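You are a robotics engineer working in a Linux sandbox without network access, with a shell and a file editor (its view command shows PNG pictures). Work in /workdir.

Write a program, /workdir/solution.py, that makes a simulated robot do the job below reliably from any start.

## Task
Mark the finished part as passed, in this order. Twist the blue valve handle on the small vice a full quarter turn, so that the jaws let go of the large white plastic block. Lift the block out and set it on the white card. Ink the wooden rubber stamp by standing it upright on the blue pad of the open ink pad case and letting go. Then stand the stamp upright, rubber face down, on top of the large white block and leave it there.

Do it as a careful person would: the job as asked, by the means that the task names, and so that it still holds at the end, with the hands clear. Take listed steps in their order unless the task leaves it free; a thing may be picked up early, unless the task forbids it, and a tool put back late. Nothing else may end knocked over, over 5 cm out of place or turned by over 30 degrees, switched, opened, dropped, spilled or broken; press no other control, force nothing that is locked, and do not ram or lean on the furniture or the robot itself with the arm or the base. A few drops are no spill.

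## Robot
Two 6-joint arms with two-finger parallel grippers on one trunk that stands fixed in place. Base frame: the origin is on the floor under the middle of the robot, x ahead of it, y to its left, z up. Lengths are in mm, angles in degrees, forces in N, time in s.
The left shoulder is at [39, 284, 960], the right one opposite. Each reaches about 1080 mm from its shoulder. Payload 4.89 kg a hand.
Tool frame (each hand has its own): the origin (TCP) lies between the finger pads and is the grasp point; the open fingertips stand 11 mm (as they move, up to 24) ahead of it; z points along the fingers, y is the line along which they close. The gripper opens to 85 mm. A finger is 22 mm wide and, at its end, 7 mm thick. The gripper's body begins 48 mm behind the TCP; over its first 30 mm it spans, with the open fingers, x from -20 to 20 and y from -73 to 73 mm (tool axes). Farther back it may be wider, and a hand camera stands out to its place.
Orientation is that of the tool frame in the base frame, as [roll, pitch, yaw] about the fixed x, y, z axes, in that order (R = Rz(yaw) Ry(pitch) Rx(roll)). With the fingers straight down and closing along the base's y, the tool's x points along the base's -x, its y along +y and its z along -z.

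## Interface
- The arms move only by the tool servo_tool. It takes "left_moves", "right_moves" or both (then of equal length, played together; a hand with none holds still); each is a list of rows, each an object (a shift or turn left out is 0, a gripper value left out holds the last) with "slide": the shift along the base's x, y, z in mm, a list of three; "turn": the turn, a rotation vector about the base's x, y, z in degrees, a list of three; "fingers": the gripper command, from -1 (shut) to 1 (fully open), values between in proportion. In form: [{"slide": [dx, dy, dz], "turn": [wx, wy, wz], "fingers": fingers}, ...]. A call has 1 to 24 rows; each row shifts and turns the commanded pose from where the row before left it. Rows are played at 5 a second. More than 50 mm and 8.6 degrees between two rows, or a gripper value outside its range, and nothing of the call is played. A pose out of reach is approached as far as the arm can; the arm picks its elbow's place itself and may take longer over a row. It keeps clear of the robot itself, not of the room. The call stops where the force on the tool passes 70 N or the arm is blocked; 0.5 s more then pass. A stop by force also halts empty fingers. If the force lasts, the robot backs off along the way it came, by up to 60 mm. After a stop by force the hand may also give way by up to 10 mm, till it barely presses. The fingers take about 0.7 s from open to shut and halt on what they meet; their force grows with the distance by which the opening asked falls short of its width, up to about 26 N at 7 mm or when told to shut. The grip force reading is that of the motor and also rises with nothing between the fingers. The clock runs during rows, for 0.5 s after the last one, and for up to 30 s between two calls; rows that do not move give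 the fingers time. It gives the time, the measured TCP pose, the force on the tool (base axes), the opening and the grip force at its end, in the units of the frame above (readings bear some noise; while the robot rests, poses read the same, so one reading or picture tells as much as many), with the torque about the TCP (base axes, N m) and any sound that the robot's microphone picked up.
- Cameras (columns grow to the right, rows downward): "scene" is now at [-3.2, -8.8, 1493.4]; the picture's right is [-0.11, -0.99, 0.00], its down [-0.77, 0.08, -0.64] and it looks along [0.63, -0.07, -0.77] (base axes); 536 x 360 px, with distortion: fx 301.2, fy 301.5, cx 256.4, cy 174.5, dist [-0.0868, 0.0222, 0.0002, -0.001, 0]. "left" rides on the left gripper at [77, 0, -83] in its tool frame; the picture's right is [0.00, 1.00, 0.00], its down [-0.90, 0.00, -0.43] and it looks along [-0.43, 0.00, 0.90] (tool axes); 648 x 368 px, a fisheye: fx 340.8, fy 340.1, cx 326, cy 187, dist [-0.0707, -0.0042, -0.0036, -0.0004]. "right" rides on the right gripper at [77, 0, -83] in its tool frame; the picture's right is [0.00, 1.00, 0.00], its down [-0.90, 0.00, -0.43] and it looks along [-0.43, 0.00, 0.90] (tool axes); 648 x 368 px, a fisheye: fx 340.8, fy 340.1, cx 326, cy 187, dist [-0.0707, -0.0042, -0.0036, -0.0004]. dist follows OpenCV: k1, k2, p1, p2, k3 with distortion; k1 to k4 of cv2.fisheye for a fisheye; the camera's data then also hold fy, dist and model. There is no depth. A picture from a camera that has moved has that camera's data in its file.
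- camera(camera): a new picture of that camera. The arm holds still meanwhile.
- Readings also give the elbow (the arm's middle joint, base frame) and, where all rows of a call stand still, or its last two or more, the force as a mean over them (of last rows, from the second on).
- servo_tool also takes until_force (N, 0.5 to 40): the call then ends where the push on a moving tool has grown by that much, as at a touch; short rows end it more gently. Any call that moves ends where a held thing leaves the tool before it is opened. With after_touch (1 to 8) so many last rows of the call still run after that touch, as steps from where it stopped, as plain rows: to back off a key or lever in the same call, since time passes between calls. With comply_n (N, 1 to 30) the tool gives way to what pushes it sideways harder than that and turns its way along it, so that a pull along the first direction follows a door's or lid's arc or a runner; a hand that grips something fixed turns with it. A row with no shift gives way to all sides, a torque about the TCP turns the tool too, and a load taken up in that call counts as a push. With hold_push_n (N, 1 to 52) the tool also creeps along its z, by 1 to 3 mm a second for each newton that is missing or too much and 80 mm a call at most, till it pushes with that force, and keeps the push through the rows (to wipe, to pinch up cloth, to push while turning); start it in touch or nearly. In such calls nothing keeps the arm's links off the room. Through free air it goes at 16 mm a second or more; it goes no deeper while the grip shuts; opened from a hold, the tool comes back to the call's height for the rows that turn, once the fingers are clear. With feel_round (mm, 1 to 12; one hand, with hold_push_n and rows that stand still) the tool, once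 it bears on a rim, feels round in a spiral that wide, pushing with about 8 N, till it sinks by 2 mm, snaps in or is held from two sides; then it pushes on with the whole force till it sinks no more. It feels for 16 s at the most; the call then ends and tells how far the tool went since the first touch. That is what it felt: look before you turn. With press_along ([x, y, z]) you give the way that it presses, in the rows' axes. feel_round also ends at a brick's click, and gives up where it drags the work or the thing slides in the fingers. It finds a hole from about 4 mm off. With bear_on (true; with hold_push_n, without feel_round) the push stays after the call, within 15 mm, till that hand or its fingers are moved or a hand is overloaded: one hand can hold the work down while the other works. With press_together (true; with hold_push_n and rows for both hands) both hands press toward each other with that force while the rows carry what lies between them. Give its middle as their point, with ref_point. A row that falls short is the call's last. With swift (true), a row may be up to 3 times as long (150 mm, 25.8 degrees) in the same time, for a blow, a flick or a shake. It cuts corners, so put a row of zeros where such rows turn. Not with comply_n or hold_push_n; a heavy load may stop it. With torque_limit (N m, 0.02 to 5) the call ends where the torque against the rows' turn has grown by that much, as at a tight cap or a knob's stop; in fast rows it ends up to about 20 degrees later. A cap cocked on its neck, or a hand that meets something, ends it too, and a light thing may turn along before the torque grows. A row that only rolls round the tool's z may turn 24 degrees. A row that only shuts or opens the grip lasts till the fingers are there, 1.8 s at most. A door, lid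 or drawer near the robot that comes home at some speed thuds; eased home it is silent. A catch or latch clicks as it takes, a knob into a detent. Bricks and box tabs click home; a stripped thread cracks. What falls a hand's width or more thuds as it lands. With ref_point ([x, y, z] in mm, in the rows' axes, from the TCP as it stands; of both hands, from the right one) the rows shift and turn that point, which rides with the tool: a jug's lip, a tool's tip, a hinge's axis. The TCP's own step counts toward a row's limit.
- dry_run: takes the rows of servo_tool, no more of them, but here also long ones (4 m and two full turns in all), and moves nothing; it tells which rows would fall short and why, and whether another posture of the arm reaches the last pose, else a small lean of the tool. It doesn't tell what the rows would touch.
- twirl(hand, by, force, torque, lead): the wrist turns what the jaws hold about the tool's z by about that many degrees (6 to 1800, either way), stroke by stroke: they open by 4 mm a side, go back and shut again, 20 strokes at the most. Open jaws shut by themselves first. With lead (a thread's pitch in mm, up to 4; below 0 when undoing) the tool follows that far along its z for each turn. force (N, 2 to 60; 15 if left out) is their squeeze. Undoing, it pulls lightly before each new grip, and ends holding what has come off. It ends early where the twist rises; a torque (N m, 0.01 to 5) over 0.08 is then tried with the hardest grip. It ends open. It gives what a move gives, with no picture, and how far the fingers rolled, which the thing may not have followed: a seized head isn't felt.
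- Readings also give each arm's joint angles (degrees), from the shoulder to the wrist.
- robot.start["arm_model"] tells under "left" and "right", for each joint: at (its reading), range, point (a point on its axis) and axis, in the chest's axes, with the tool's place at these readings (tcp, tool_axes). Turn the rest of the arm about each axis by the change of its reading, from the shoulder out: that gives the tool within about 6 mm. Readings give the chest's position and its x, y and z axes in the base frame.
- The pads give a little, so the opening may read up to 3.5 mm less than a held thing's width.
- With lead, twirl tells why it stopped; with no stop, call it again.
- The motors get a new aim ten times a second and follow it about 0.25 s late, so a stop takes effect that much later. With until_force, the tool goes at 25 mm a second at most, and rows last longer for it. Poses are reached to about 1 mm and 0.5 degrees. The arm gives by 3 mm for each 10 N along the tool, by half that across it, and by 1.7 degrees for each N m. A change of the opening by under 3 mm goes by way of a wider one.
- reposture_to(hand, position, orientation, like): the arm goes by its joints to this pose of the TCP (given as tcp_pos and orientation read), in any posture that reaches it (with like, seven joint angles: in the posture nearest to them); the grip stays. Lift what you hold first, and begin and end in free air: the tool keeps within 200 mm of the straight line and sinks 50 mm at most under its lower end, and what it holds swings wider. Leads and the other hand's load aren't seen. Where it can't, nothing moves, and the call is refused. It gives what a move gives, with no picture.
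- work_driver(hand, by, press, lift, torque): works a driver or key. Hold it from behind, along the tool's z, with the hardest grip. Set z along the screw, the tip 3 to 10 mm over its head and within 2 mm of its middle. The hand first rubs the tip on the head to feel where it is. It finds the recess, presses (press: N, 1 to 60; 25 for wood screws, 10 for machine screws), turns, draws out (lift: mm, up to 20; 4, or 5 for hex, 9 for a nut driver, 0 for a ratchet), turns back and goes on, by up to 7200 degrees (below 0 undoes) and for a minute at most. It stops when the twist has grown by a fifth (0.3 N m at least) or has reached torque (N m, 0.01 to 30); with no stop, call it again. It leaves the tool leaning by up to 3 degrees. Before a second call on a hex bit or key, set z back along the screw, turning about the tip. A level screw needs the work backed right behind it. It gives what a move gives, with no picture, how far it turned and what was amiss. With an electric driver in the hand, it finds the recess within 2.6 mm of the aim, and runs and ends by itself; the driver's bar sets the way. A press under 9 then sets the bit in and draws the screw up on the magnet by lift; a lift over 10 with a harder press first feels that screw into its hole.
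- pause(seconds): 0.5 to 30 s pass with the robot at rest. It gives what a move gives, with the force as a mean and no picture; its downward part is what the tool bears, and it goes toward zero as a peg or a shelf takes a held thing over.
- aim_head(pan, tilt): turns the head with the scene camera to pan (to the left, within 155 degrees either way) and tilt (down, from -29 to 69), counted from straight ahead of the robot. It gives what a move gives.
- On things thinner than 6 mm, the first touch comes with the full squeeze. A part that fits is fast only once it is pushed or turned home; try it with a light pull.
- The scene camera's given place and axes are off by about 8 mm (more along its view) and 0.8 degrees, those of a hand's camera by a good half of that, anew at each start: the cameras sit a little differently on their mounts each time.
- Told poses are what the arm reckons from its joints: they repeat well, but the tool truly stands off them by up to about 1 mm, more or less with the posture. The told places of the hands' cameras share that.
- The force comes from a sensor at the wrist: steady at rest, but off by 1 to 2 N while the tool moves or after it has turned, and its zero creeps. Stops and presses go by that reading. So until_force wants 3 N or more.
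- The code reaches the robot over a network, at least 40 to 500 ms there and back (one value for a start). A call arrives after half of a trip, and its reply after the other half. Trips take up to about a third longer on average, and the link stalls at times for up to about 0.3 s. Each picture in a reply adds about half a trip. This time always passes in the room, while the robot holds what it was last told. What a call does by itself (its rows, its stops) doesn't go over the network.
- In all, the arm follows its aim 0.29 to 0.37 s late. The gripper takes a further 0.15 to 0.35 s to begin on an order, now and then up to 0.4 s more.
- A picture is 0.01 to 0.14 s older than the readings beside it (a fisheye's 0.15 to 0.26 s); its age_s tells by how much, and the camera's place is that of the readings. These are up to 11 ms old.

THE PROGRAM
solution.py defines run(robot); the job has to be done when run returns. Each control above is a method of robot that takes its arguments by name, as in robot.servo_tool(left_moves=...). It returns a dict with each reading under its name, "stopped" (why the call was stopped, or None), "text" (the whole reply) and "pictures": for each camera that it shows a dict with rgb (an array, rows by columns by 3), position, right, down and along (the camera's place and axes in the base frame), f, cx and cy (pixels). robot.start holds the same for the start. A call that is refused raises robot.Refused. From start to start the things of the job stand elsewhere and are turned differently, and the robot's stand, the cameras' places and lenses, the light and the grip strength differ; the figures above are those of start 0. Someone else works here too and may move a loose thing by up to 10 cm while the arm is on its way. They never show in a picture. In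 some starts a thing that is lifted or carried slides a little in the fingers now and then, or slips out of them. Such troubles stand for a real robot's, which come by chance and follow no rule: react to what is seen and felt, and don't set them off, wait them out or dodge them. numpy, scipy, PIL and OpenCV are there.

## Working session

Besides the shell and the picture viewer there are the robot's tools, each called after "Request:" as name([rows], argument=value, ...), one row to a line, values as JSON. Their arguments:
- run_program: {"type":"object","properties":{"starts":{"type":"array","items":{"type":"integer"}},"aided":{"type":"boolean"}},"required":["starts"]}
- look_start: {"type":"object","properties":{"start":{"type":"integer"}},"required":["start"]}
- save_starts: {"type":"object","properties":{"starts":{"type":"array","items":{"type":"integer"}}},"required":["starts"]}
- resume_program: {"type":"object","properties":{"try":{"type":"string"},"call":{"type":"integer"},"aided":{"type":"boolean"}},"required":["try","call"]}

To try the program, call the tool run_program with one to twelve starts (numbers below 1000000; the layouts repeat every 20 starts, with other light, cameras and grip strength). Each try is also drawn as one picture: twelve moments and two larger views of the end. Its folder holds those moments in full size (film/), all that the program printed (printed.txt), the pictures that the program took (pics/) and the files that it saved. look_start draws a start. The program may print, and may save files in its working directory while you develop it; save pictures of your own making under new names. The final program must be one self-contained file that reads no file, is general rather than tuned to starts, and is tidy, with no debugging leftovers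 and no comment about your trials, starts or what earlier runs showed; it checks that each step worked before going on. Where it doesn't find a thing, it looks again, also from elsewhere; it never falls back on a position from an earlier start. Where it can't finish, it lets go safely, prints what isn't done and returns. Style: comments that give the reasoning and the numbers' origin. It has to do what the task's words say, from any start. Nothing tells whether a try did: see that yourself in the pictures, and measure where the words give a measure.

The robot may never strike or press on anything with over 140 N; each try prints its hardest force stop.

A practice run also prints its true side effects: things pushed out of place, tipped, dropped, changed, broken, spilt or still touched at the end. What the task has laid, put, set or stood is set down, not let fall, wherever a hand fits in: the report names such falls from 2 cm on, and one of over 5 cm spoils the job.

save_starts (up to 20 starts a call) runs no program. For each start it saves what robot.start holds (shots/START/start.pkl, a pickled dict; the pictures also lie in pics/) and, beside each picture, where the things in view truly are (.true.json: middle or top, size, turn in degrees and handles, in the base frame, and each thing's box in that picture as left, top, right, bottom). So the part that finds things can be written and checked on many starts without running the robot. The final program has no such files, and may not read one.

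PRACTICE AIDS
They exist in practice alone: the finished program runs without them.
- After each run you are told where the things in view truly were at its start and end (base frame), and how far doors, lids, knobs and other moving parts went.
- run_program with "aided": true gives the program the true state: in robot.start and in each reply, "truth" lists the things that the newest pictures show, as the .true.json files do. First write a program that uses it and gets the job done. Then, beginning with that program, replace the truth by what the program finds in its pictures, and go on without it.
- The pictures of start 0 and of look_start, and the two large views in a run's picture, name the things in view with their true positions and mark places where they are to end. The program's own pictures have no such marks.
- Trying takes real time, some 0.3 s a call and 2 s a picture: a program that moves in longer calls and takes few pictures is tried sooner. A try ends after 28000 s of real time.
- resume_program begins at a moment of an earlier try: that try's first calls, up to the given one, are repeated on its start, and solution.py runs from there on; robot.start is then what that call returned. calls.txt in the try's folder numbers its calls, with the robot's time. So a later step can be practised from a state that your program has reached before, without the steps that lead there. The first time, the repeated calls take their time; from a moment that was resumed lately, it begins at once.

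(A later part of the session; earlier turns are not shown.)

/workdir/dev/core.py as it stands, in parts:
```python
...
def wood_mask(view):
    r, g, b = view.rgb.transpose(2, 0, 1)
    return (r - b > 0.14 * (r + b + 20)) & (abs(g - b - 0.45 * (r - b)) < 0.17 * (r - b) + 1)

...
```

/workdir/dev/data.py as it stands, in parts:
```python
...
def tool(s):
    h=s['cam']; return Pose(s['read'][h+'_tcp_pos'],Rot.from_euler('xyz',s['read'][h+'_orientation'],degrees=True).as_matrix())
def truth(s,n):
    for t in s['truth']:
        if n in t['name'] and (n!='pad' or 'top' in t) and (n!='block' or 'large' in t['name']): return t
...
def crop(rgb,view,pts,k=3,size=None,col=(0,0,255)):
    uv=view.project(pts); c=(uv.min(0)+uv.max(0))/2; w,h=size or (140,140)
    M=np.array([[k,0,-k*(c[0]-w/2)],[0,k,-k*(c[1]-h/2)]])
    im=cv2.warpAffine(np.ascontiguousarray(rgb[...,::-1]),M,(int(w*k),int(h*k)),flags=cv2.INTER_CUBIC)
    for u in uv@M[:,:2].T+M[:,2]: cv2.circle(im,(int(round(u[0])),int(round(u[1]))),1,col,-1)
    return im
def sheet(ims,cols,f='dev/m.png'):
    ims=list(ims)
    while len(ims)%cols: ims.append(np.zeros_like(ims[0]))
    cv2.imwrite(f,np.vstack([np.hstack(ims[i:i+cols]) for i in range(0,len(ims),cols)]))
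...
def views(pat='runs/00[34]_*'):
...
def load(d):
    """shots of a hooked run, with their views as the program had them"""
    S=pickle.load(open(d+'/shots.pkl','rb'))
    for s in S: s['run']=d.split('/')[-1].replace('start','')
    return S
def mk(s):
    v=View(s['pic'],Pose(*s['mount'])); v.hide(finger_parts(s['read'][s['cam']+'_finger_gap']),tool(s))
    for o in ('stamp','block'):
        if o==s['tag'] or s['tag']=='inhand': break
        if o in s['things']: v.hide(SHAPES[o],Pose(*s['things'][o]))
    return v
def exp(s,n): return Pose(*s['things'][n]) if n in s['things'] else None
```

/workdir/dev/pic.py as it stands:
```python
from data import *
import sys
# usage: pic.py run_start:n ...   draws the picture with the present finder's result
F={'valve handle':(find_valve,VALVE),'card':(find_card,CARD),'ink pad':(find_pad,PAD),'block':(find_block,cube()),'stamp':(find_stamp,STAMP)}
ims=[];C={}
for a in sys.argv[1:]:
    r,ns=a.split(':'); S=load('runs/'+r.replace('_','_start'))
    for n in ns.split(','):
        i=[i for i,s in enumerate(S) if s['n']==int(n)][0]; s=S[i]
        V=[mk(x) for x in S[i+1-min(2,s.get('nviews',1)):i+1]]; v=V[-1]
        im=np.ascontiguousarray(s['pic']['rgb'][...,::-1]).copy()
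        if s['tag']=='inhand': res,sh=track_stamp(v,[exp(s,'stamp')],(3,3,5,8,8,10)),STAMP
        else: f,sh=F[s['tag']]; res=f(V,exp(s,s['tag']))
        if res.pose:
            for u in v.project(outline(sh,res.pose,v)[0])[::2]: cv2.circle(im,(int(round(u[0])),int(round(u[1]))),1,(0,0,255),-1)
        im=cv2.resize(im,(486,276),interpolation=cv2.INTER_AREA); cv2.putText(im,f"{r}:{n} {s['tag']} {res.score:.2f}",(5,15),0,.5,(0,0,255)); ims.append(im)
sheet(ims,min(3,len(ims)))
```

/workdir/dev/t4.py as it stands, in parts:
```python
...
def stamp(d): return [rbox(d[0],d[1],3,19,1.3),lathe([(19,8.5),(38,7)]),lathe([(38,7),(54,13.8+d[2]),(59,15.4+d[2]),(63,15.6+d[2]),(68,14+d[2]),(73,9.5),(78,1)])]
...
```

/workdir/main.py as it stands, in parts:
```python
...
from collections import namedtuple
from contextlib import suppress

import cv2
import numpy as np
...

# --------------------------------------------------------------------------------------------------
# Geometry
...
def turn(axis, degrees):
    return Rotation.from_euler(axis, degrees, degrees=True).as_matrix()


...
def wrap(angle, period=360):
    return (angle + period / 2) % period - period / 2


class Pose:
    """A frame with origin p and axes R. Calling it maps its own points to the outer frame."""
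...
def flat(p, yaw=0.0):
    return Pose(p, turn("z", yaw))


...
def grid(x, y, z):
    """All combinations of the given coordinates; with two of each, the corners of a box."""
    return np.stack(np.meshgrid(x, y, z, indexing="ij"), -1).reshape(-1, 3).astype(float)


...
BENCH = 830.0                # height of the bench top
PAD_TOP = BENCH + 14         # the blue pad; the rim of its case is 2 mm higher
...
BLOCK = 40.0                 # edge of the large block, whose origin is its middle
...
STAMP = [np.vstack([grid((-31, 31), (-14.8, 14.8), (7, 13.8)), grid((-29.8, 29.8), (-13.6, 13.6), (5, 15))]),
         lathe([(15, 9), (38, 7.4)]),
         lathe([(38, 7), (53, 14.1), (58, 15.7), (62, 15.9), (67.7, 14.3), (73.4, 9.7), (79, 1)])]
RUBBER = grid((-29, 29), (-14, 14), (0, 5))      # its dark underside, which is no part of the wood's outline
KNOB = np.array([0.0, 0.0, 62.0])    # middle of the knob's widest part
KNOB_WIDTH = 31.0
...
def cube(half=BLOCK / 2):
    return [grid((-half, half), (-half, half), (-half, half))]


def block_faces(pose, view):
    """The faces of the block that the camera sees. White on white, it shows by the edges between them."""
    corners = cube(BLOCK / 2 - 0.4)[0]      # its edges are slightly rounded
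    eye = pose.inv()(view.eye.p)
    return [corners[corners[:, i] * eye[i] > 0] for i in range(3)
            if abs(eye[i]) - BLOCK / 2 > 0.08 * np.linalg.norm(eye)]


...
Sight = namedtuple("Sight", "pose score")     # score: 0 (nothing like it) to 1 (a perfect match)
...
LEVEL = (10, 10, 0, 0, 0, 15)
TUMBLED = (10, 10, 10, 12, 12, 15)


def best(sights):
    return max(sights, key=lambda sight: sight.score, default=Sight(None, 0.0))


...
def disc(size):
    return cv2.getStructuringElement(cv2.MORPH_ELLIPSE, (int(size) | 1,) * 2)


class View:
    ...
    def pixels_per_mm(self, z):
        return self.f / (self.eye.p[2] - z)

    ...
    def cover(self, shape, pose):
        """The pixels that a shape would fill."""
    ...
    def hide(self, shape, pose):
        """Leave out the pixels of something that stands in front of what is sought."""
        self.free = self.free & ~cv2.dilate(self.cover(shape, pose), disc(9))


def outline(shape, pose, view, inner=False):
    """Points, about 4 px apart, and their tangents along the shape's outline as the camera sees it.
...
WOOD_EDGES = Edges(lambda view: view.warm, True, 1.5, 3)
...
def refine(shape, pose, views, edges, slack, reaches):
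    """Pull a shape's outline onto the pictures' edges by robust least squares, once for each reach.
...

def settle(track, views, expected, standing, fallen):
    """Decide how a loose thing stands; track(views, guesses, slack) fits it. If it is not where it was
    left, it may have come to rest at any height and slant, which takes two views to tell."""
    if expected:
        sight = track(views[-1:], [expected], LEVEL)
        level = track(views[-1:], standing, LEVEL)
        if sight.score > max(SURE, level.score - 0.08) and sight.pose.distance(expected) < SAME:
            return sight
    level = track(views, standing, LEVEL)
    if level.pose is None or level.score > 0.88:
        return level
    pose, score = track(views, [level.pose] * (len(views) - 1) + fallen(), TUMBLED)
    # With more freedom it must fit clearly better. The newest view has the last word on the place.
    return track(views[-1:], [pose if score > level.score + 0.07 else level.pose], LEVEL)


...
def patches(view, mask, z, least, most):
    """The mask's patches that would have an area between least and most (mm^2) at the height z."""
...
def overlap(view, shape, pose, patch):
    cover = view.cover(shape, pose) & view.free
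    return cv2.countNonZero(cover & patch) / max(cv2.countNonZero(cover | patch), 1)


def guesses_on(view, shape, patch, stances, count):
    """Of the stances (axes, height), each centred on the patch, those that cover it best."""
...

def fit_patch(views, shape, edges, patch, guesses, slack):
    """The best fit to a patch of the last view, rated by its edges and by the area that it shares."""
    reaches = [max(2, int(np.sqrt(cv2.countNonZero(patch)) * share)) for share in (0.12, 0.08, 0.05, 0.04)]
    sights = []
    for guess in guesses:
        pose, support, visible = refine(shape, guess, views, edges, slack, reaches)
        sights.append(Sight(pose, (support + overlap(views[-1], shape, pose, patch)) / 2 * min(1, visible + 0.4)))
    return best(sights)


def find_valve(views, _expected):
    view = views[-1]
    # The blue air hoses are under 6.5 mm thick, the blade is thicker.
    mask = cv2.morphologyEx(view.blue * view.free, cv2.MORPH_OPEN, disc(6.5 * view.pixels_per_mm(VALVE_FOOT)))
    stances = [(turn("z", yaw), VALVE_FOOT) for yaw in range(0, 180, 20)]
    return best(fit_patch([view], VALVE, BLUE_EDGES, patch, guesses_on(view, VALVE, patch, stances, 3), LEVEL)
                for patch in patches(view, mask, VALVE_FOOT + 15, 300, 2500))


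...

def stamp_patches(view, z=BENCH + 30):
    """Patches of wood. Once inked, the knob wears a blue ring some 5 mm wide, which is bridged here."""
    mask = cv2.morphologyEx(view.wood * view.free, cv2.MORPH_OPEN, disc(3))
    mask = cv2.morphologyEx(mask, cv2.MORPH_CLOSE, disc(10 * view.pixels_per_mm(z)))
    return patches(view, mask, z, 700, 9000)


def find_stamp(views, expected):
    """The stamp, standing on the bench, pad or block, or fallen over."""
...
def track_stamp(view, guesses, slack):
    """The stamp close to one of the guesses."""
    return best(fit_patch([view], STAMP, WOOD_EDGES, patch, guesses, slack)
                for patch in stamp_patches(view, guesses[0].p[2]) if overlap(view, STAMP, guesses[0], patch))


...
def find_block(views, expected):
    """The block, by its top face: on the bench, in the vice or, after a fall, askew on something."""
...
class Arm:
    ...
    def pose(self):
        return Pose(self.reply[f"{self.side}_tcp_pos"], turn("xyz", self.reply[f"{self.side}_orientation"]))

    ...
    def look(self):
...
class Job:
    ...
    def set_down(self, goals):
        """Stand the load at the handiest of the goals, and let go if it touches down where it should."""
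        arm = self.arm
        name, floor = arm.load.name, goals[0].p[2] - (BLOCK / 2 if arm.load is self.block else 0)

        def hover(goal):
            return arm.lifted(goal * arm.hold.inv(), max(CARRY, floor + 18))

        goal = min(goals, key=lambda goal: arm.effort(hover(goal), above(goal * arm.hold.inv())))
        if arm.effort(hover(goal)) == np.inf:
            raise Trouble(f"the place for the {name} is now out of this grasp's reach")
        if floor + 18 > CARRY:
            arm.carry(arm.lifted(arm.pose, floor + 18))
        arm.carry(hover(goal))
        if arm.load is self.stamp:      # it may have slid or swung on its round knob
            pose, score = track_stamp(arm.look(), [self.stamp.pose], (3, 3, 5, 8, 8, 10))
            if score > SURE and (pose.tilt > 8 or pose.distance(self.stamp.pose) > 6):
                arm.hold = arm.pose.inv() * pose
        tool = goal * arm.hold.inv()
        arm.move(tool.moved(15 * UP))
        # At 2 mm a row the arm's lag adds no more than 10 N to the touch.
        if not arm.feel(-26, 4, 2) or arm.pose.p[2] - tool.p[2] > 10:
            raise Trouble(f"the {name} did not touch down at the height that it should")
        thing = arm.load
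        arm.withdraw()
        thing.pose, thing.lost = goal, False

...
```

View /workdir/dev/m.png

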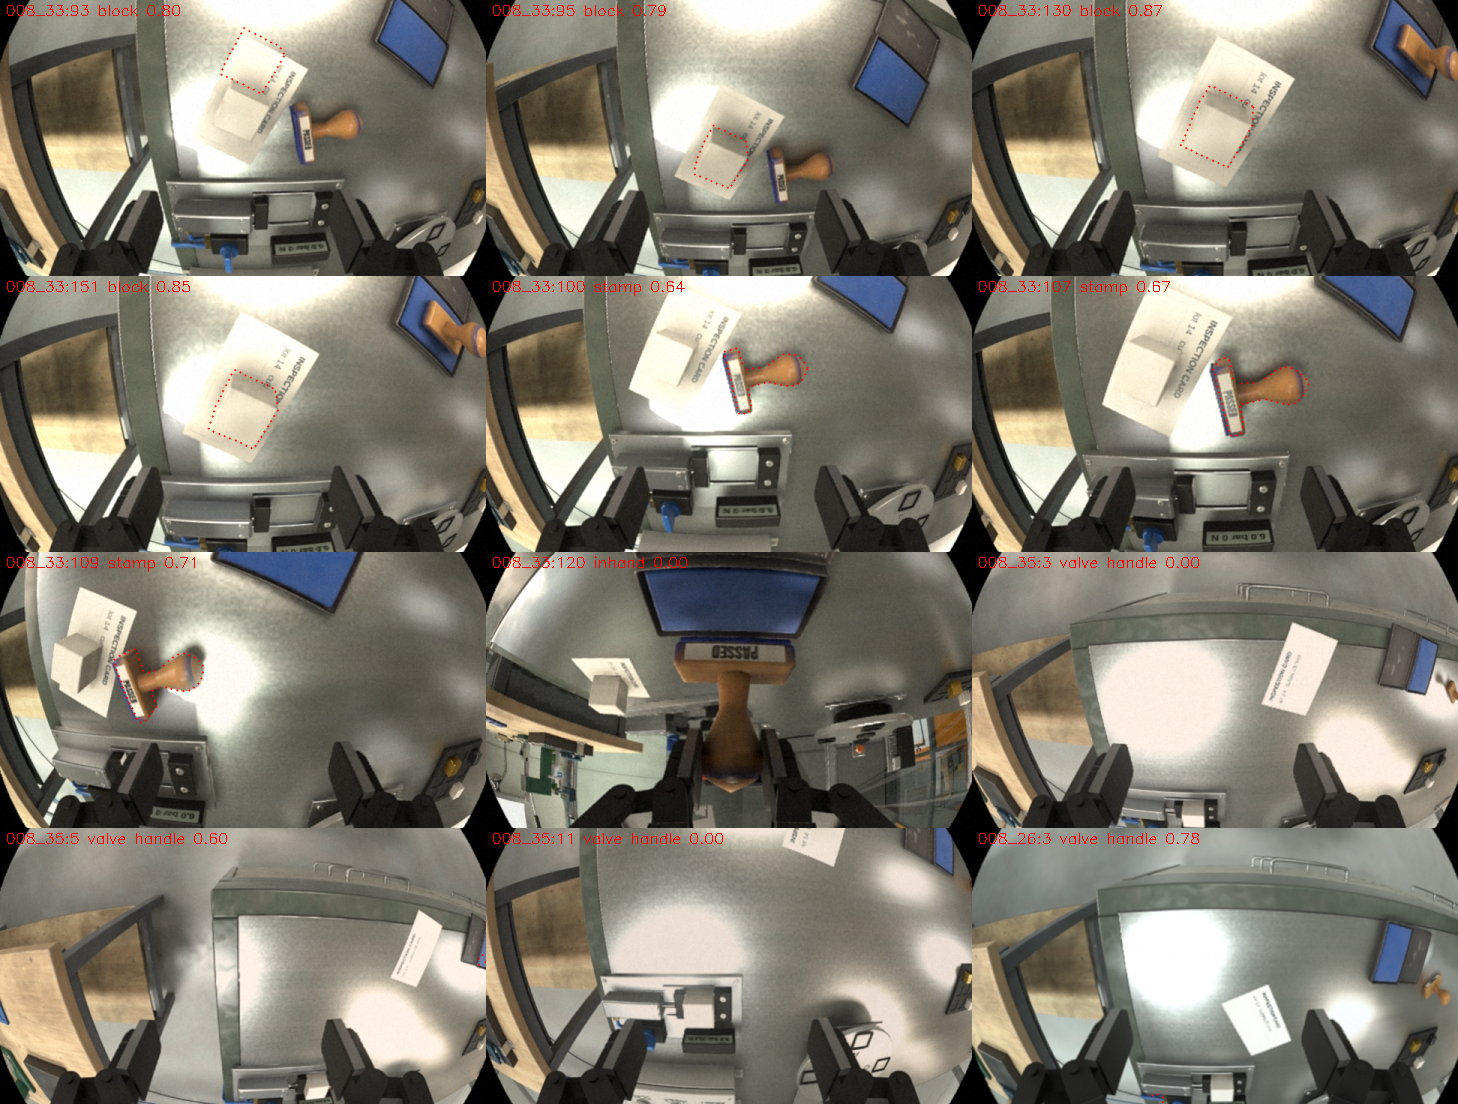

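```bash
cd /workdir && cat > dev/t15.py <<'E'
from data import *
import json
ims=[]
for d in sorted(glob.glob('runs/00[5-8]*')):
    S=load(d); n=int(d.split('start')[1])%20
    T={}
    for f in glob.glob(f'/workdir/shots/{n}/**/*.true.json',recursive=True):
        x=json.load(open(f))
        for t in (x if isinstance(x,list) else x.get('things',x)): T[t['name']+('_top' if 'top' in t else '')]=t
    o=[]
    for k,nm in (('stamp','rubber stamp'),('card','inspection card'),('ink pad','ink pad_top')):
        P=next(exp(s,k) for s in S if k in s['things'] and (k!='stamp' or True))
        if k=='stamp':
            import re
            l=[l for l in open(d+'/log.txt') if l.startswith('LOOK') and ' stamp 0.' in l and 'None' not in l.split('ERR')[0]][:2][-1]; P=Pose(eval(re.search(r'\[.*?\]',l)[0]))
        o.append('%s %.0f'%(k,np.linalg.norm(P.p[:2]-np.array(T[nm].get('centre',T[nm].get('top')))[:2])))
    print(d,*o)
    for s in S:
        if s['tag']=='inhand' and len(ims)<32: ims.append(cv2.resize(np.ascontiguousarray(s['pic']['rgb'][130:270,225:425,::-1]),None,fx=.9,fy=.9))
sheet(ims,8)
E
python dev/t15.py
```

```text
runs/005_start8 stamp 1 card 1 ink pad 1
runs/006_start20 stamp 0 card 0 ink pad 1
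runs/006_start21 stamp 0 card 1 ink pad 1
runs/006_start22 stamp 1 card 2 ink pad 1
runs/006_start23 stamp 0 card 1 ink pad 1
runs/006_start24 stamp 1 card 1 ink pad 1
runs/006_start25 stamp 0 card 0 ink pad 0
runs/006_start27 stamp 1 card 1 ink pad 1
runs/006_start6 stamp 1 card 0 ink pad 1
runs/007_start26 stamp 1 card 1 ink pad 2
runs/007_start28 stamp 0 card 1 ink pad 1
runs/007_start29 stamp 1 card 1 ink pad 1
runs/007_start30 stamp 1 card 0 ink pad 1
runs/007_start31 stamp 0 card 1 ink pad 1
runs/007_start32 stamp 0 card 0 ink pad 1
runs/007_start33 stamp 0 card 1 ink pad 1
runs/007_start34 stamp 1 card 1 ink pad 0
runs/007_start35 stamp 2 card 1 ink pad 2
runs/007_start36 stamp 0 card 0 ink pad 1
runs/008_start26 stamp 2 card 1 ink pad 2
runs/008_start28 stamp 0 card 1 ink pad 1
runs/008_start29 stamp 1 card 1 ink pad 1
runs/008_start31 stamp 1 card 1 ink pad 1
runs/008_start33 stamp 1 card 1 ink pad 1
runs/008_start35 stamp 2 card 1 ink pad 2
```

View /workdir/dev/m.png

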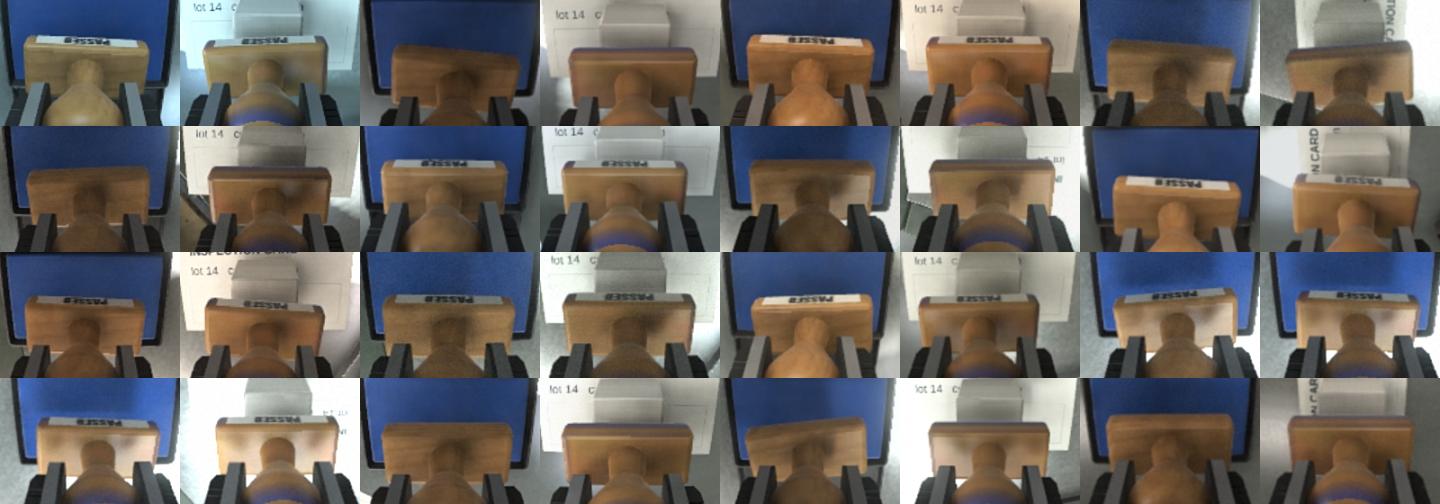

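```bash
cd /workdir && cp main.py dev/main_008.py && cat > dev/evs.py <<'E'
from data import *
import sys,time
t0=time.time();N=0;A=[];H=[]
for d in sorted(glob.glob('runs/'+sys.argv[1]+'*')):
    S=load(d); o=[]
    for i,s in enumerate(S):
        t=s['truth'] and truth(s,'stamp')
        if s['tag'] not in('stamp','inhand') or not t: continue
        if s['tag']=='stamp':
            if tool(s).p[2]>1060: continue
            r=find_stamp([mk(x) for x in S[i+1-min(2,s.get('nviews',1)):i+1]],None); L=A
        else: r=track_stamp(mk(s),[exp(s,'stamp')],(3,3,5,8,8,10)); L=H
        N+=1
        if r.pose is None: o.append(f"{s['tag'][0]}NONE@{s['n']}"); continue
        e=np.linalg.norm(r.pose([0,0,39])-t['centre']); dt=abs(r.pose.tilt-t['tilt']); dy=abs(wrap(r.pose.yaw-t['yaw'],180)); L.append((r.score,e,dt,dy))
        o.append(s['tag'][0]+'%d'%(100*r.score)+('(@%d %.0fmm t%.0f y%.0f)'%(s['n'],e,dt,dy) if e>3 or dt>3.5 or dy>4 or t['tilt']>30 else ''))
    print(d[5:].replace('start',''),*o,flush=True)
for L in (A,H): print(np.mean(L,0),np.min(L,0)[0],np.max(L,0)[1:])
print((time.time()-t0)/N)
E
python dev/evs.py '00[568]'
```

```text
005_8 s97 i85 s89 s89 i83(@99 8mm t2 y0) s76(@106 46mm t119 y1)
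006_20 s89 i86 s90 s92 i93 s86
006_21 s88 i91(@68 1mm t4 y0) s89 s89 i92 s73
006_22 s83 i88 s90 s90 i80 s80
006_23 s92 i87 s93 s93 i95 s88
006_24 s95 i80 s73 s76 i84 s73
006_25 s97 i87 s90 s91 i79 s80
006_27 s90 i78(@66 2mm t2 y6) s86 s86 i90(@90 2mm t4 y0) s74(@96 4mm t0 y0)
006_6 s90 s88 i85 s90 s89 i89(@95 1mm t4 y0) s84
008_26 s93 i81 s94 s94 i91(@92 2mm t4 y0) s86
008_28 s95 i83 s89 s91 i84(@94 2mm t4 y0) s73
008_29 s85 i83 s87 s89 i88 s78
008_31 s95 s85 s83 i88 s91 s91 i94 s84
008_33 s86 i86 s92 s92 s69(@98 8mm t3 y0) s64(@100 2mm t6 y1) s69(@102 2mm t3 y2) s67(@107 5mm t7 y1) s71(@109 2mm t6 y3) iNONE@120 s77 s79 i77(@166 1mm t2 y5) s79 s76 i88(@191 2mm t4 y0) s80
008_35 s82 i87 s92 s91 i86 s81
[0.86 1.86 2.02 0.73] 0.642436604467276 [ 46.4  119.01   2.98]
[0.87 1.72 2.24 0.62] 0.7702242880332344 [8.23 4.37 6.4 ]
0.24459494306490973
```

```bash
cd /workdir && cat > dev/t16.py <<'E'
from data import *
ims=[]
for a in sys.argv[1:]:
    r,ns=a.split(':'); S=load('runs/'+r.replace('_','_start'))
    for n in ns.split(','):
        s=[s for s in S if s['n']==int(n)][0]; v=mk(s); t=truth(s,'stamp'); c=np.array([t['centre']],float)
        ims.append(crop(s['pic']['rgb'],v,c,1.6,(150,150))); cv2.putText(ims[-1],f'{r}:{n}',(5,15),0,.5,(0,0,255))
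        ims.append(crop(np.dstack([v.wood*255,v.wood*160+60*(1-v.free),v.blue*255]).astype(np.uint8),v,c,1.6,(150,150))); print(r,n,t['centre'],t['tilt'],t['yaw'])
sheet(ims,6)
E
python dev/t16.py 005_8:99,106 006_27:96 008_33:100,107,109,127,180,198 $(for r in 006_24 006_21 008_28; do echo $r:$(grep "LOOK.*stamp" runs/${r/_/_start}/log.txt | tail -1 | cut -d' ' -f2); done)
```

```text
005_8 99 [713.0, -101.0, 924.0] 0 -95.0
005_8 106 [711.0, -101.0, 909.0] 0 -97.0
006_27 96 [540.0, -39.0, 909.0] 0 -98.0
008_33 100 [640.0, -82.0, 846.0] 89 12.0
008_33 107 [640.0, -82.0, 846.0] 89 12.0
008_33 109 [640.0, -82.0, 846.0] 89 12.0
008_33 127 [533.0, 26.0, 883.0] 0 -112.0
008_33 180 [532.0, 27.0, 883.0] 0 -109.0
008_33 198 [623.0, -172.0, 909.0] 0 -115.0
006_24 97 [540.0, -254.0, 909.0] 0 -97.0
006_21 98 [579.0, -222.0, 909.0] 0 -93.0
008_28 101 [712.0, -101.0, 909.0] 0 -98.0
```

View /workdir/dev/m.png

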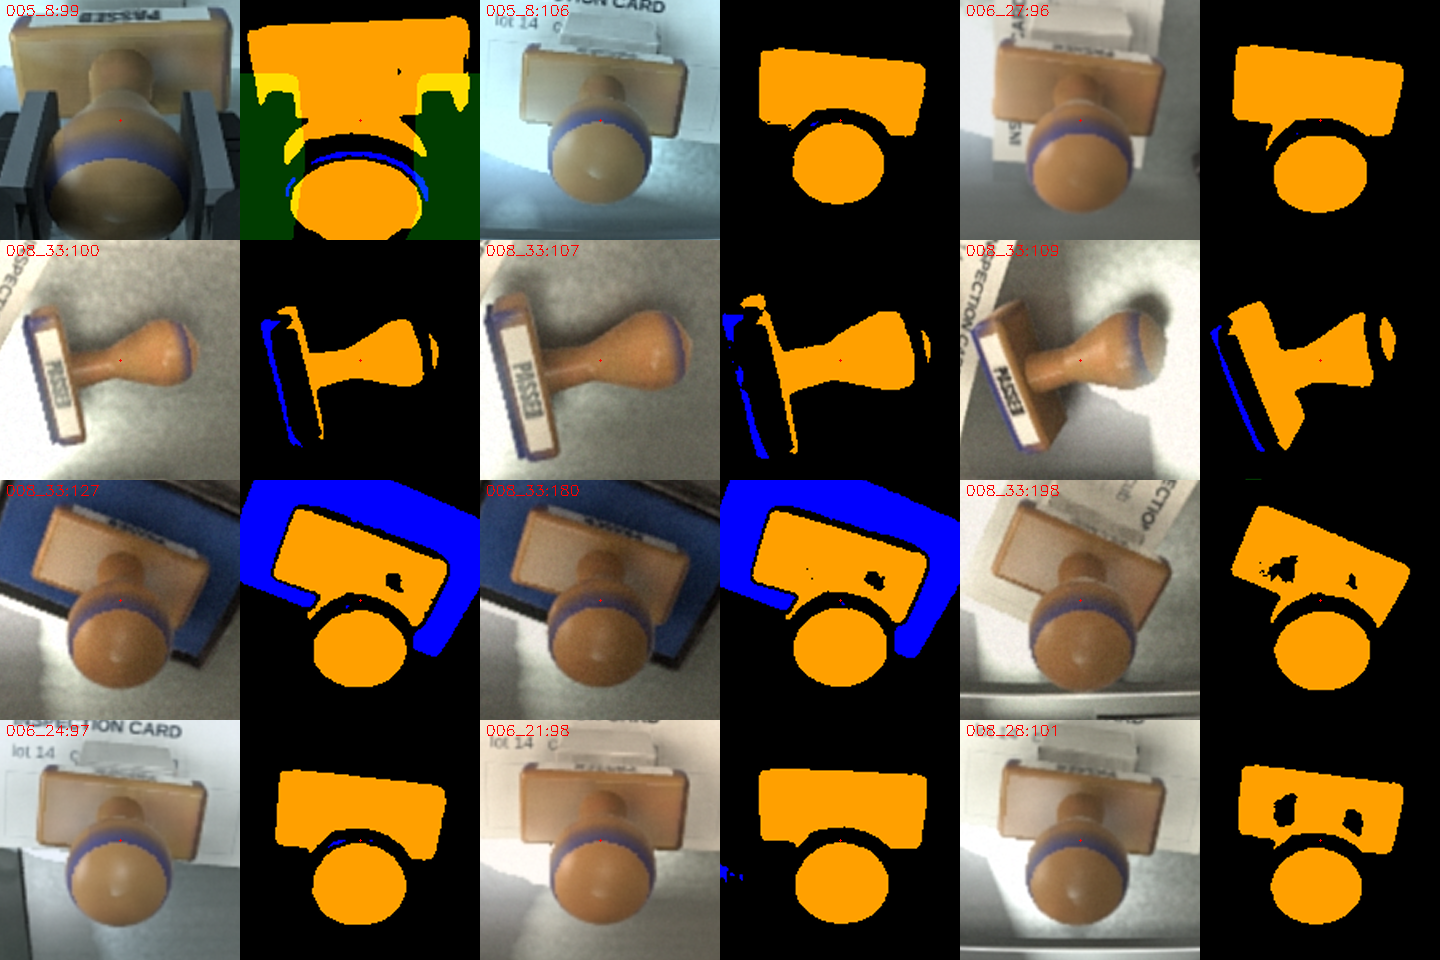

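```bash
cd /workdir && python - <<'E'
s=open('main.py').read()
def rep(a,b):
    global s
    assert s.count(a)==1,(s.count(a),a)
    s=s.replace(a,b)
rep('''RUBBER = grid((-29, 29), (-14, 14), (0, 5))      # its dark underside, which is no part of the wood's outline
''','''# A white label covers one long side of the base; from that side only the base's top looks wooden.
LABELLED_STAMP = [grid((-31, 31), (-14.8, 14.8), (13.3, 14.4)), *STAMP[1:]]
RUBBER = grid((-29, 29), (-14, 14), (0, 5))      # its dark underside, which is no part of the wood's outline
''')
a=s.index('def stamp_patches'); b=s.index('# ------',a)
s=s[:a]+'''def wood_mask(view, z):
    """The wood at about the height z. Once inked, the knob wears a 5 mm blue ring, which is bridged here."""
    mask = cv2.morphologyEx(view.wood * view.free, cv2.MORPH_OPEN, disc(3))
    return cv2.morphologyEx(mask, cv2.MORPH_CLOSE, disc(10 * view.pixels_per_mm(z)))


def fit_stamp(patch, views, guesses, slack):
    return best(fit_patch(views, shape, WOOD_EDGES, patch, guesses, slack) for shape in (STAMP, LABELLED_STAMP))


def find_stamp(views, expected):
    """The stamp, standing on the bench, pad or block, or fallen over."""
    view = views[-1]
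    standing = [(turn("z", yaw), z) for yaw in range(0, 180, 20) for z in (BENCH, PAD_TOP, BENCH + BLOCK)]
    # It lies on its knob and a long or a short side of its base, either end perhaps up on the pad's case.
    rests = [("x", 89, 15), ("x", 75, 15), ("x", 89, 29), ("x", 104, 30), ("y", 108, 35)]
    fallen = [(turn("z", yaw) @ turn(axis, tilt), BENCH + z) for yaw in range(0, 360, 20) for axis, tilt, z in rests]
    return best(settle(partial(fit_stamp, patch), views, expected, guesses_on(view, STAMP, patch, standing, 6),
                       partial(guesses_on, view, STAMP, patch, fallen, 8))
                for patch in patches(view, wood_mask(view, BENCH + 50), BENCH + 30, 500, 9000))


def track_stamp(view, guess):
    """The stamp in the fingers, close to where it is thought to be."""
    patch = wood_mask(view, guess.p[2]) & cv2.dilate(view.cover(STAMP, guess), disc(61)) & view.free
    return fit_stamp(patch, [view], [guess], HELD)


'''+s[b:]
rep('''from contextlib import suppress
''','''from contextlib import suppress
from functools import partial
''')
rep('''TUMBLED = (10, 10, 10, 12, 12, 15)
''','''TUMBLED = (10, 10, 10, 12, 12, 15)
HELD = (3, 3, 5, 8, 8, 10)
''')
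rep('track_stamp(arm.look(), [self.stamp.pose], (3, 3, 5, 8, 8, 10))','track_stamp(arm.look(), self.stamp.pose)')
rep('''    # With more freedom it must fit clearly better. The newest view has the last word on the place.
    return track(views[-1:], [pose if score > level.score + 0.07 else level.pose], LEVEL)
''','''    # With more freedom it must fit clearly better, the more so on one view alone or at a slight slant,
    # for which there is little to lean on. The newest view has the last word on the place.
    doubt = 0.07 if len(views) > 1 and pose.tilt > 12 else 0.2
    return track(views[-1:], [pose if score > level.score + doubt else level.pose], LEVEL)
''')
open('main.py','w').write(s)
E
sed -i "s/track_stamp(mk(s),\[exp(s,'stamp')\],(3,3,5,8,8,10))/track_stamp(mk(s),exp(s,'stamp'))/" dev/evs.py; sed -i "s/track_stamp(v,\[exp(s,'stamp')\],(3,3,5,8,8,10))/track_stamp(v,exp(s,'stamp'))/" dev/pic.py; python dev/evs.py '00[568]'
```

```text
005_8 s97 i85 s89 s89 i89 s88
006_20 s89 i86 s90 s92 i93 s87
006_21 s96 i93 s89 s89 i92 s90
006_22 s93 i88 s90 s90 i81 s83
006_23 s92 i87 s93 s93 i94 s88
006_24 s95 i88 s91 s91 i86 s90
006_25 s97 i87 s90 s91 i81 s83
006_27 s95 i94 s90 s88 i92 s86
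006_6 s95 s94 i95 s94 s94 i94 s92
008_26 s93 i93 s94 s94 i91(@92 2mm t4 y0) s86
008_28 s95 i90 s90 s91 i89 s90
008_29 s97 i87 s91 s90 i89 s82
008_31 s95 s92 s91 i88 s91 s91 i94 s84
008_33 s86 i86 s92 s92 s71(@98 454mm t14 y27) s83(@100 5mm t2 y1) s76(@102 1mm t2 y0) s82(@107 8mm t2 y1) s75(@109 1mm t1 y0) i90(@120 4mm t2 y1) s92 s93 i95 s93 s92 i90 s92
008_35 s98 i90 s92 s91 i90 s90
[0.91 7.23 0.29 0.79] 0.7113931812607309 [453.7   14.28  27.5 ]
[0.9  1.51 1.01 0.31] 0.812449508778209 [4.41 3.61 1.04]
0.3039606809616089
```

```bash
cd /workdir && python - <<'E'
s=open('main.py').read()
def rep(a,b):
    global s
    assert s.count(a)==1,(s.count(a),a)
    s=s.replace(a,b)
a=s.index('def find_stamp'); b=s.index('def track_stamp')
s=s[:a]+'''def find_stamp(views, expected):
    """The stamp, standing on the bench, pad or block, or fallen over."""
    def lying(*rests):
        return [(turn("z", yaw) @ turn(axis, tilt), BENCH + z) for yaw in range(0, 360, 20) for axis, tilt, z in rests]

    # It lies on its knob and a long or a short side of its base, either end perhaps up on the pad's case.
    upright = [(turn("z", yaw), z) for yaw in range(0, 180, 20) for z in (BENCH, PAD_TOP, BENCH + BLOCK)]
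    fallen = lying(("x", 89, 15), ("y", 108, 35))
    propped = lying(("x", 75, 15), ("x", 89, 29), ("x", 104, 30))
    view, sights = views[-1], []
    for patch in patches(view, wood_mask(view, BENCH + 50), BENCH + 30, 700, 9000):
        guesses = partial(guesses_on, view, STAMP, patch)
        sights.append(settle(partial(fit_stamp, patch), views, expected, guesses(upright, 6) + guesses(fallen, 3),
                             partial(guesses, fallen + propped, 8)))
    return best(sights)


'''+s[b:]
rep('''    doubt = 0.07 if len(views) > 1 and pose.tilt > 12 else 0.2
''','''    doubt = 0.07 if len(views) > 1 and abs(pose.tilt - level.pose.tilt) > 11 else 0.2
''')
rep('''def settle(track, views, expected, standing, fallen):
    """Decide how a loose thing stands; track(views, guesses, slack) fits it. If it is not where it was
    left, it may have come to rest at any height and slant, which takes two views to tell."""''','''def settle(track, views, expected, usual, unusual):
    """Decide how a loose thing rests: as expected, as in one of the usual guesses or, starting from those
    that unusual() gives, at any height and slant. track(views, guesses, slack) fits it."""''')
rep("level = track(views[-1:], standing, LEVEL)","level = track(views[-1:], usual, LEVEL)")
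rep("level = track(views, standing, LEVEL)","level = track(views, usual, LEVEL)")
rep("+ fallen(), TUMBLED)","+ unusual(), TUMBLED)")
open('main.py','w').write(s)
E
python dev/evs.py '008_start33';  python dev/pic.py 008_33:98,100,102
```

```text
008_33 s86 i86 s92 s92 s68(@98 461mm t19 y89) s76(@100 1mm t0 y1) s76(@102 1mm t0 y0) s73(@107 1mm t0 y1) s77(@109 1mm t0 y0) i90(@120 4mm t2 y1) s92 s93 i95 s93 s92 i90 s92
[ 0.85 36.15  1.46  7.28] 0.6833954760129257 [461.46  19.    89.07]
[0.91 1.69 1.02 0.47] 0.8657647027273458 [4.41 2.3  1.02]
0.710116049822639
```

View /workdir/dev/m.png

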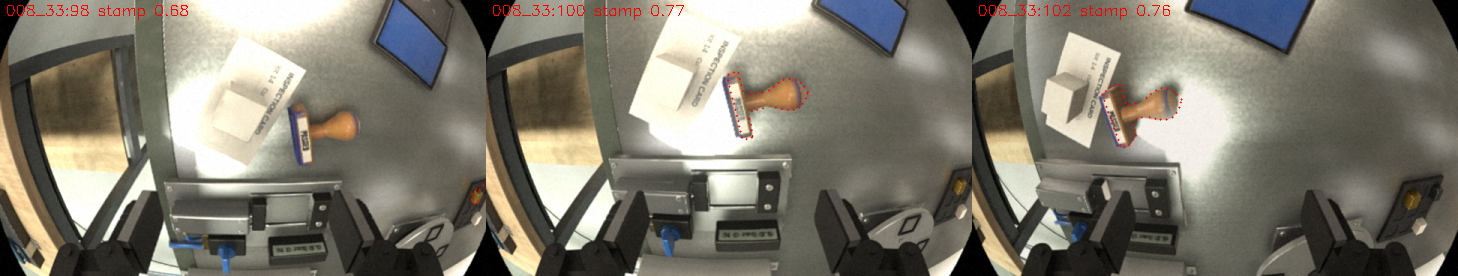

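```bash
cd /workdir && python - <<'E'
s=open('main.py').read()
a=s.index('def fit_patch'); b=s.index('def find_valve')
s=s[:a]+'''def fit_patch(views, shape, edges, patch, guesses, slack):
    """The best fit to a patch of the last view, rated by its edges and by the area that it shares. A
    patch that is tiny or mostly hidden would fit anything, and counts for less."""
    size, sights = cv2.countNonZero(patch), []
    reaches = [max(2, int(np.sqrt(size) * share)) for share in (0.12, 0.08, 0.05, 0.04)]
    for guess in guesses:
        pose, support, visible = refine(shape, guess, views, edges, slack, reaches)
        match = (support + overlap(views[-1], shape, pose, patch)) / 2
        sights.append(Sight(pose, match * min(1, 0.4 + visible, 0.5 + size / 600)))
    return best(sights)


'''+s[b:]
open('main.py','w').write(s)
E
cat > dev/t17.py <<'E'
from data import *
S=load('runs/008_start33'); ims=[]
for n in (98,100,107,109):
    s=[s for s in S if s['n']==n][0]; v=mk(s); t=truth(s,'stamp')
    R=turn('z',t['yaw']+180)@turn('x',89); P=Pose(t['centre']-R@[0,0,39],R)
    r=find_stamp([v],None); patch=max(patches(v,wood_mask(v,880),860,700,9000),key=lambda p:overlap(v,STAMP,P,p))
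    print(n,r.score,r.pose.p-P.p,[ (round(refine(sh,P,[v],WOOD_EDGES,LEVEL,(4,3,2))[1],2),round(overlap(v,sh,P,patch),2)) for sh in (STAMP,LABELLED_STAMP)])
    pts=outline(LABELLED_STAMP,P,v)[0]
    ims.append(crop(s['pic']['rgb'],v,pts,2.4,(150,150),(0,255,0))); ims.append(crop(np.dstack([np.clip(v.warm*2+40,0,255)]*3).astype(np.uint8),v,pts,2.4,(150,150)))
sheet(ims,4)
E
python dev/t17.py
```

```text
98 0.6833954760129257 [130.43 512.36  19.68] [(np.float64(0.76), 0.53), (np.float64(0.5), 0.67)]
100 0.7641839693282315 [ 1.7   1.34 -0.32] [(np.float64(0.65), 0.61), (np.float64(0.75), 0.79)]
107 0.7302912152451333 [ 1.35  1.18 -0.32] [(np.float64(0.66), 0.61), (np.float64(0.68), 0.78)]
109 0.7695766109935908 [ 0.1   0.93 -0.32] [(np.float64(0.6), 0.7), (np.float64(0.73), 0.82)]
```

View /workdir/dev/m.png

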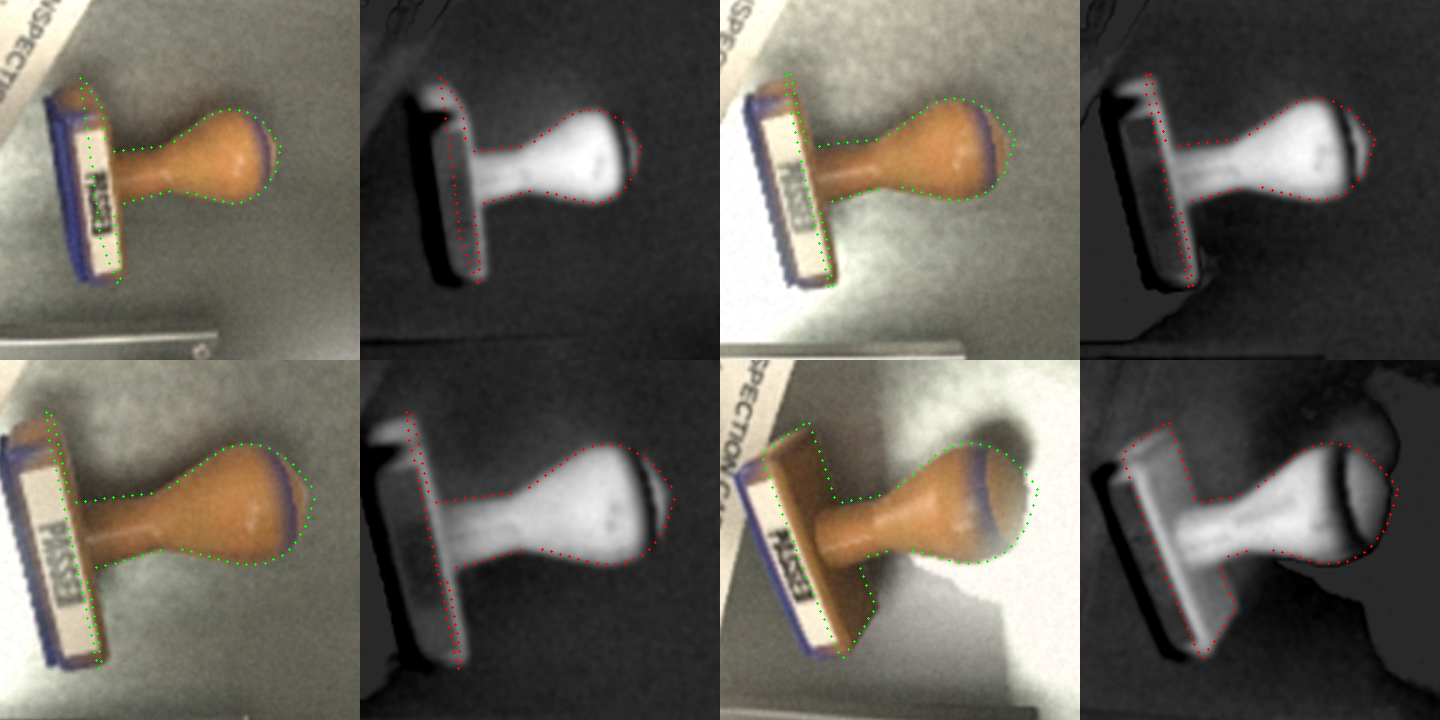

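```bash
cd /workdir && sed -i 's/lathe(\[(15, 9), (38, 7.4)\])/lathe([(15, 7.8), (38, 7)])/; s/0.5 + size \/ 600/0.4 + size \/ 900/' main.py && python dev/t17.py && (python dev/evs.py '00[568]' > dev/o_stamp.txt &  python dev/ev.py block '00[568]' > dev/o_block.txt; wait; cat dev/o_stamp.txt dev/o_block.txt)
```

```text
98 0.6735535511132781 [ 0.8   1.52 -0.32] [(np.float64(0.8), 0.52), (np.float64(0.56), 0.66)]
100 0.7971960103366424 [ 1.24  1.21 -0.32] [(np.float64(0.66), 0.61), (np.float64(0.78), 0.79)]
107 0.7276485698013646 [ 0.76  1.02 -0.32] [(np.float64(0.63), 0.61), (np.float64(0.67), 0.78)]
109 0.7815253060709327 [ 0.38  0.97 -0.32] [(np.float64(0.71), 0.69), (np.float64(0.74), 0.81)]
005_8 s97 i85 s89 s89 i89 s88
006_20 s89 i85 s90 s92 i93 s87
006_21 s96 i93 s89 s89 i92 s90
006_22 s93 i87 s90 s90 i81 s83
006_23 s92 i87 s93 s93 i94 s88
006_24 s95 i88 s91 s91 i86 s90
006_25 s97 i87 s90 s91 i81 s83
006_27 s95 i94 s90 s88 i92 s86
006_6 s95 s94 i95 s94 s94 i94 s92
008_26 s93 i93 s94 s94 i91(@92 2mm t4 y0) s86
008_28 s95 i90 s90 s91 i89 s90
008_29 s97 i87 s91 s90 i89 s82
008_31 s95 s92 s91 i88 s91 s91 i94 s84
008_33 s86 i86 s92 s92 s67(@98 2mm t0 y0) s79(@100 1mm t0 y1) s78(@102 1mm t0 y1) s72(@107 1mm t0 y1) s77(@109 1mm t0 y0) i86(@120 4mm t2 y1) s92 s93 i95 s93 s92 i90 s92
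008_35 s98 i90 s92 s91 i90 s90
[0.9  0.8  0.   0.42] 0.6735535511132781 [1.94 0.   1.35]
[0.9  1.5  1.   0.31] 0.812449508778209 [4.34 3.61 1.04]
0.35119521159392136
005_8 94,94/52 92,92/57 86,86/59 83,84/47
006_20 98,97/58 91,91/54 80,80/50 83,83/49
006_21 96,96/76@27 92,92/69@44 90,90/52 88,88/45
006_22 90,90/56 90,90/68@42 83,82/89@88 74,74/46
006_23 94,94/79@25 95,95/69@42 79,80/60@76 98,93/84@87
006_24 97,97/48 93,93/67@42 91,91/86@76 94,94/55
006_25 91,91/48 91,91/76@42 86,86/76@80 90,90/69@115
006_27 92,92/64@25 93,93/78@42 81,81/74@76 94,94/65@87
006_6 93,93/63@27 85,85/84@44 75,75/43 96,96/75@92
008_26 90,90/70@27 91,91/74@44 89,89/72@78 99,99/73@89
008_28 87,87/51 91,91/69@43 88,88/57 85,85/50
008_29 92,92/64@25 78,78!13@42/81@42 85,78!14@76/80@76 86,86/66@87
008_31 97,97/53 92,92/58 82,82/58 86,86/56
008_33 94,94/71@25 85,85/75@42 74,74/60@76 96,96/64@87 74!46@93,74!46@93/74@93 79,59!129@95/59 69!12@130,69!12@130/62@130 87!5@135,76/50 71,71/73@151 78,88!6@176/76@176 98,98/76@188
008_35 90,90/56 87,81!13@52/56 91,91/47 85,85/61@95
true>.68 0.9552238805970149 moved>.68 0.8955223880597015 FA>.5 0.8805970149253731 FA>.68 0.417910447761194 s 0.4114676957106709
```

```bash
cd /workdir && cat > dev/t18.py <<'E'
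from data import *
ims=[]
for a in sys.argv[1:]:
    r,ns=a.split(':'); S=load('runs/'+r.replace('_','_start'))
    for n in ns.split(','):
        keep=n[-1]=='k'; n=n.strip('k')
        s=[s for s in S if s['n']==int(n)][0]; v=mk(s); t=truth(s,'block'); P=flat(t['centre'],t['yaw'])
        if not keep: v.hide(cube(),P)
        res=find_block([v],exp(s,'block') if keep else None)
        pts=outline(block_faces(res.pose,v),res.pose,v,True)[0]
        rgb=(s['pic']['rgb']*(.6+.4*v.free[...,None])).astype(np.uint8)
        ims.append(crop(rgb,v,pts,2,(120,120))); cv2.putText(ims[-1],f'{r}:{n} {res.score:.2f} z{res.pose.p[2]:.0f} t{res.pose.tilt:.0f}',(5,15),0,.5,(0,0,255))
sheet(ims,6)
E
python dev/t18.py 006_21:27,44 006_22:88 006_23:25,87 006_24:76 006_25:42,80 006_27:42 006_6:44,92 008_26:44,89 008_29:42,76,42k 008_33:42,151,188,93k,130k,135k,76k,151k
```

```text
(no output)
```

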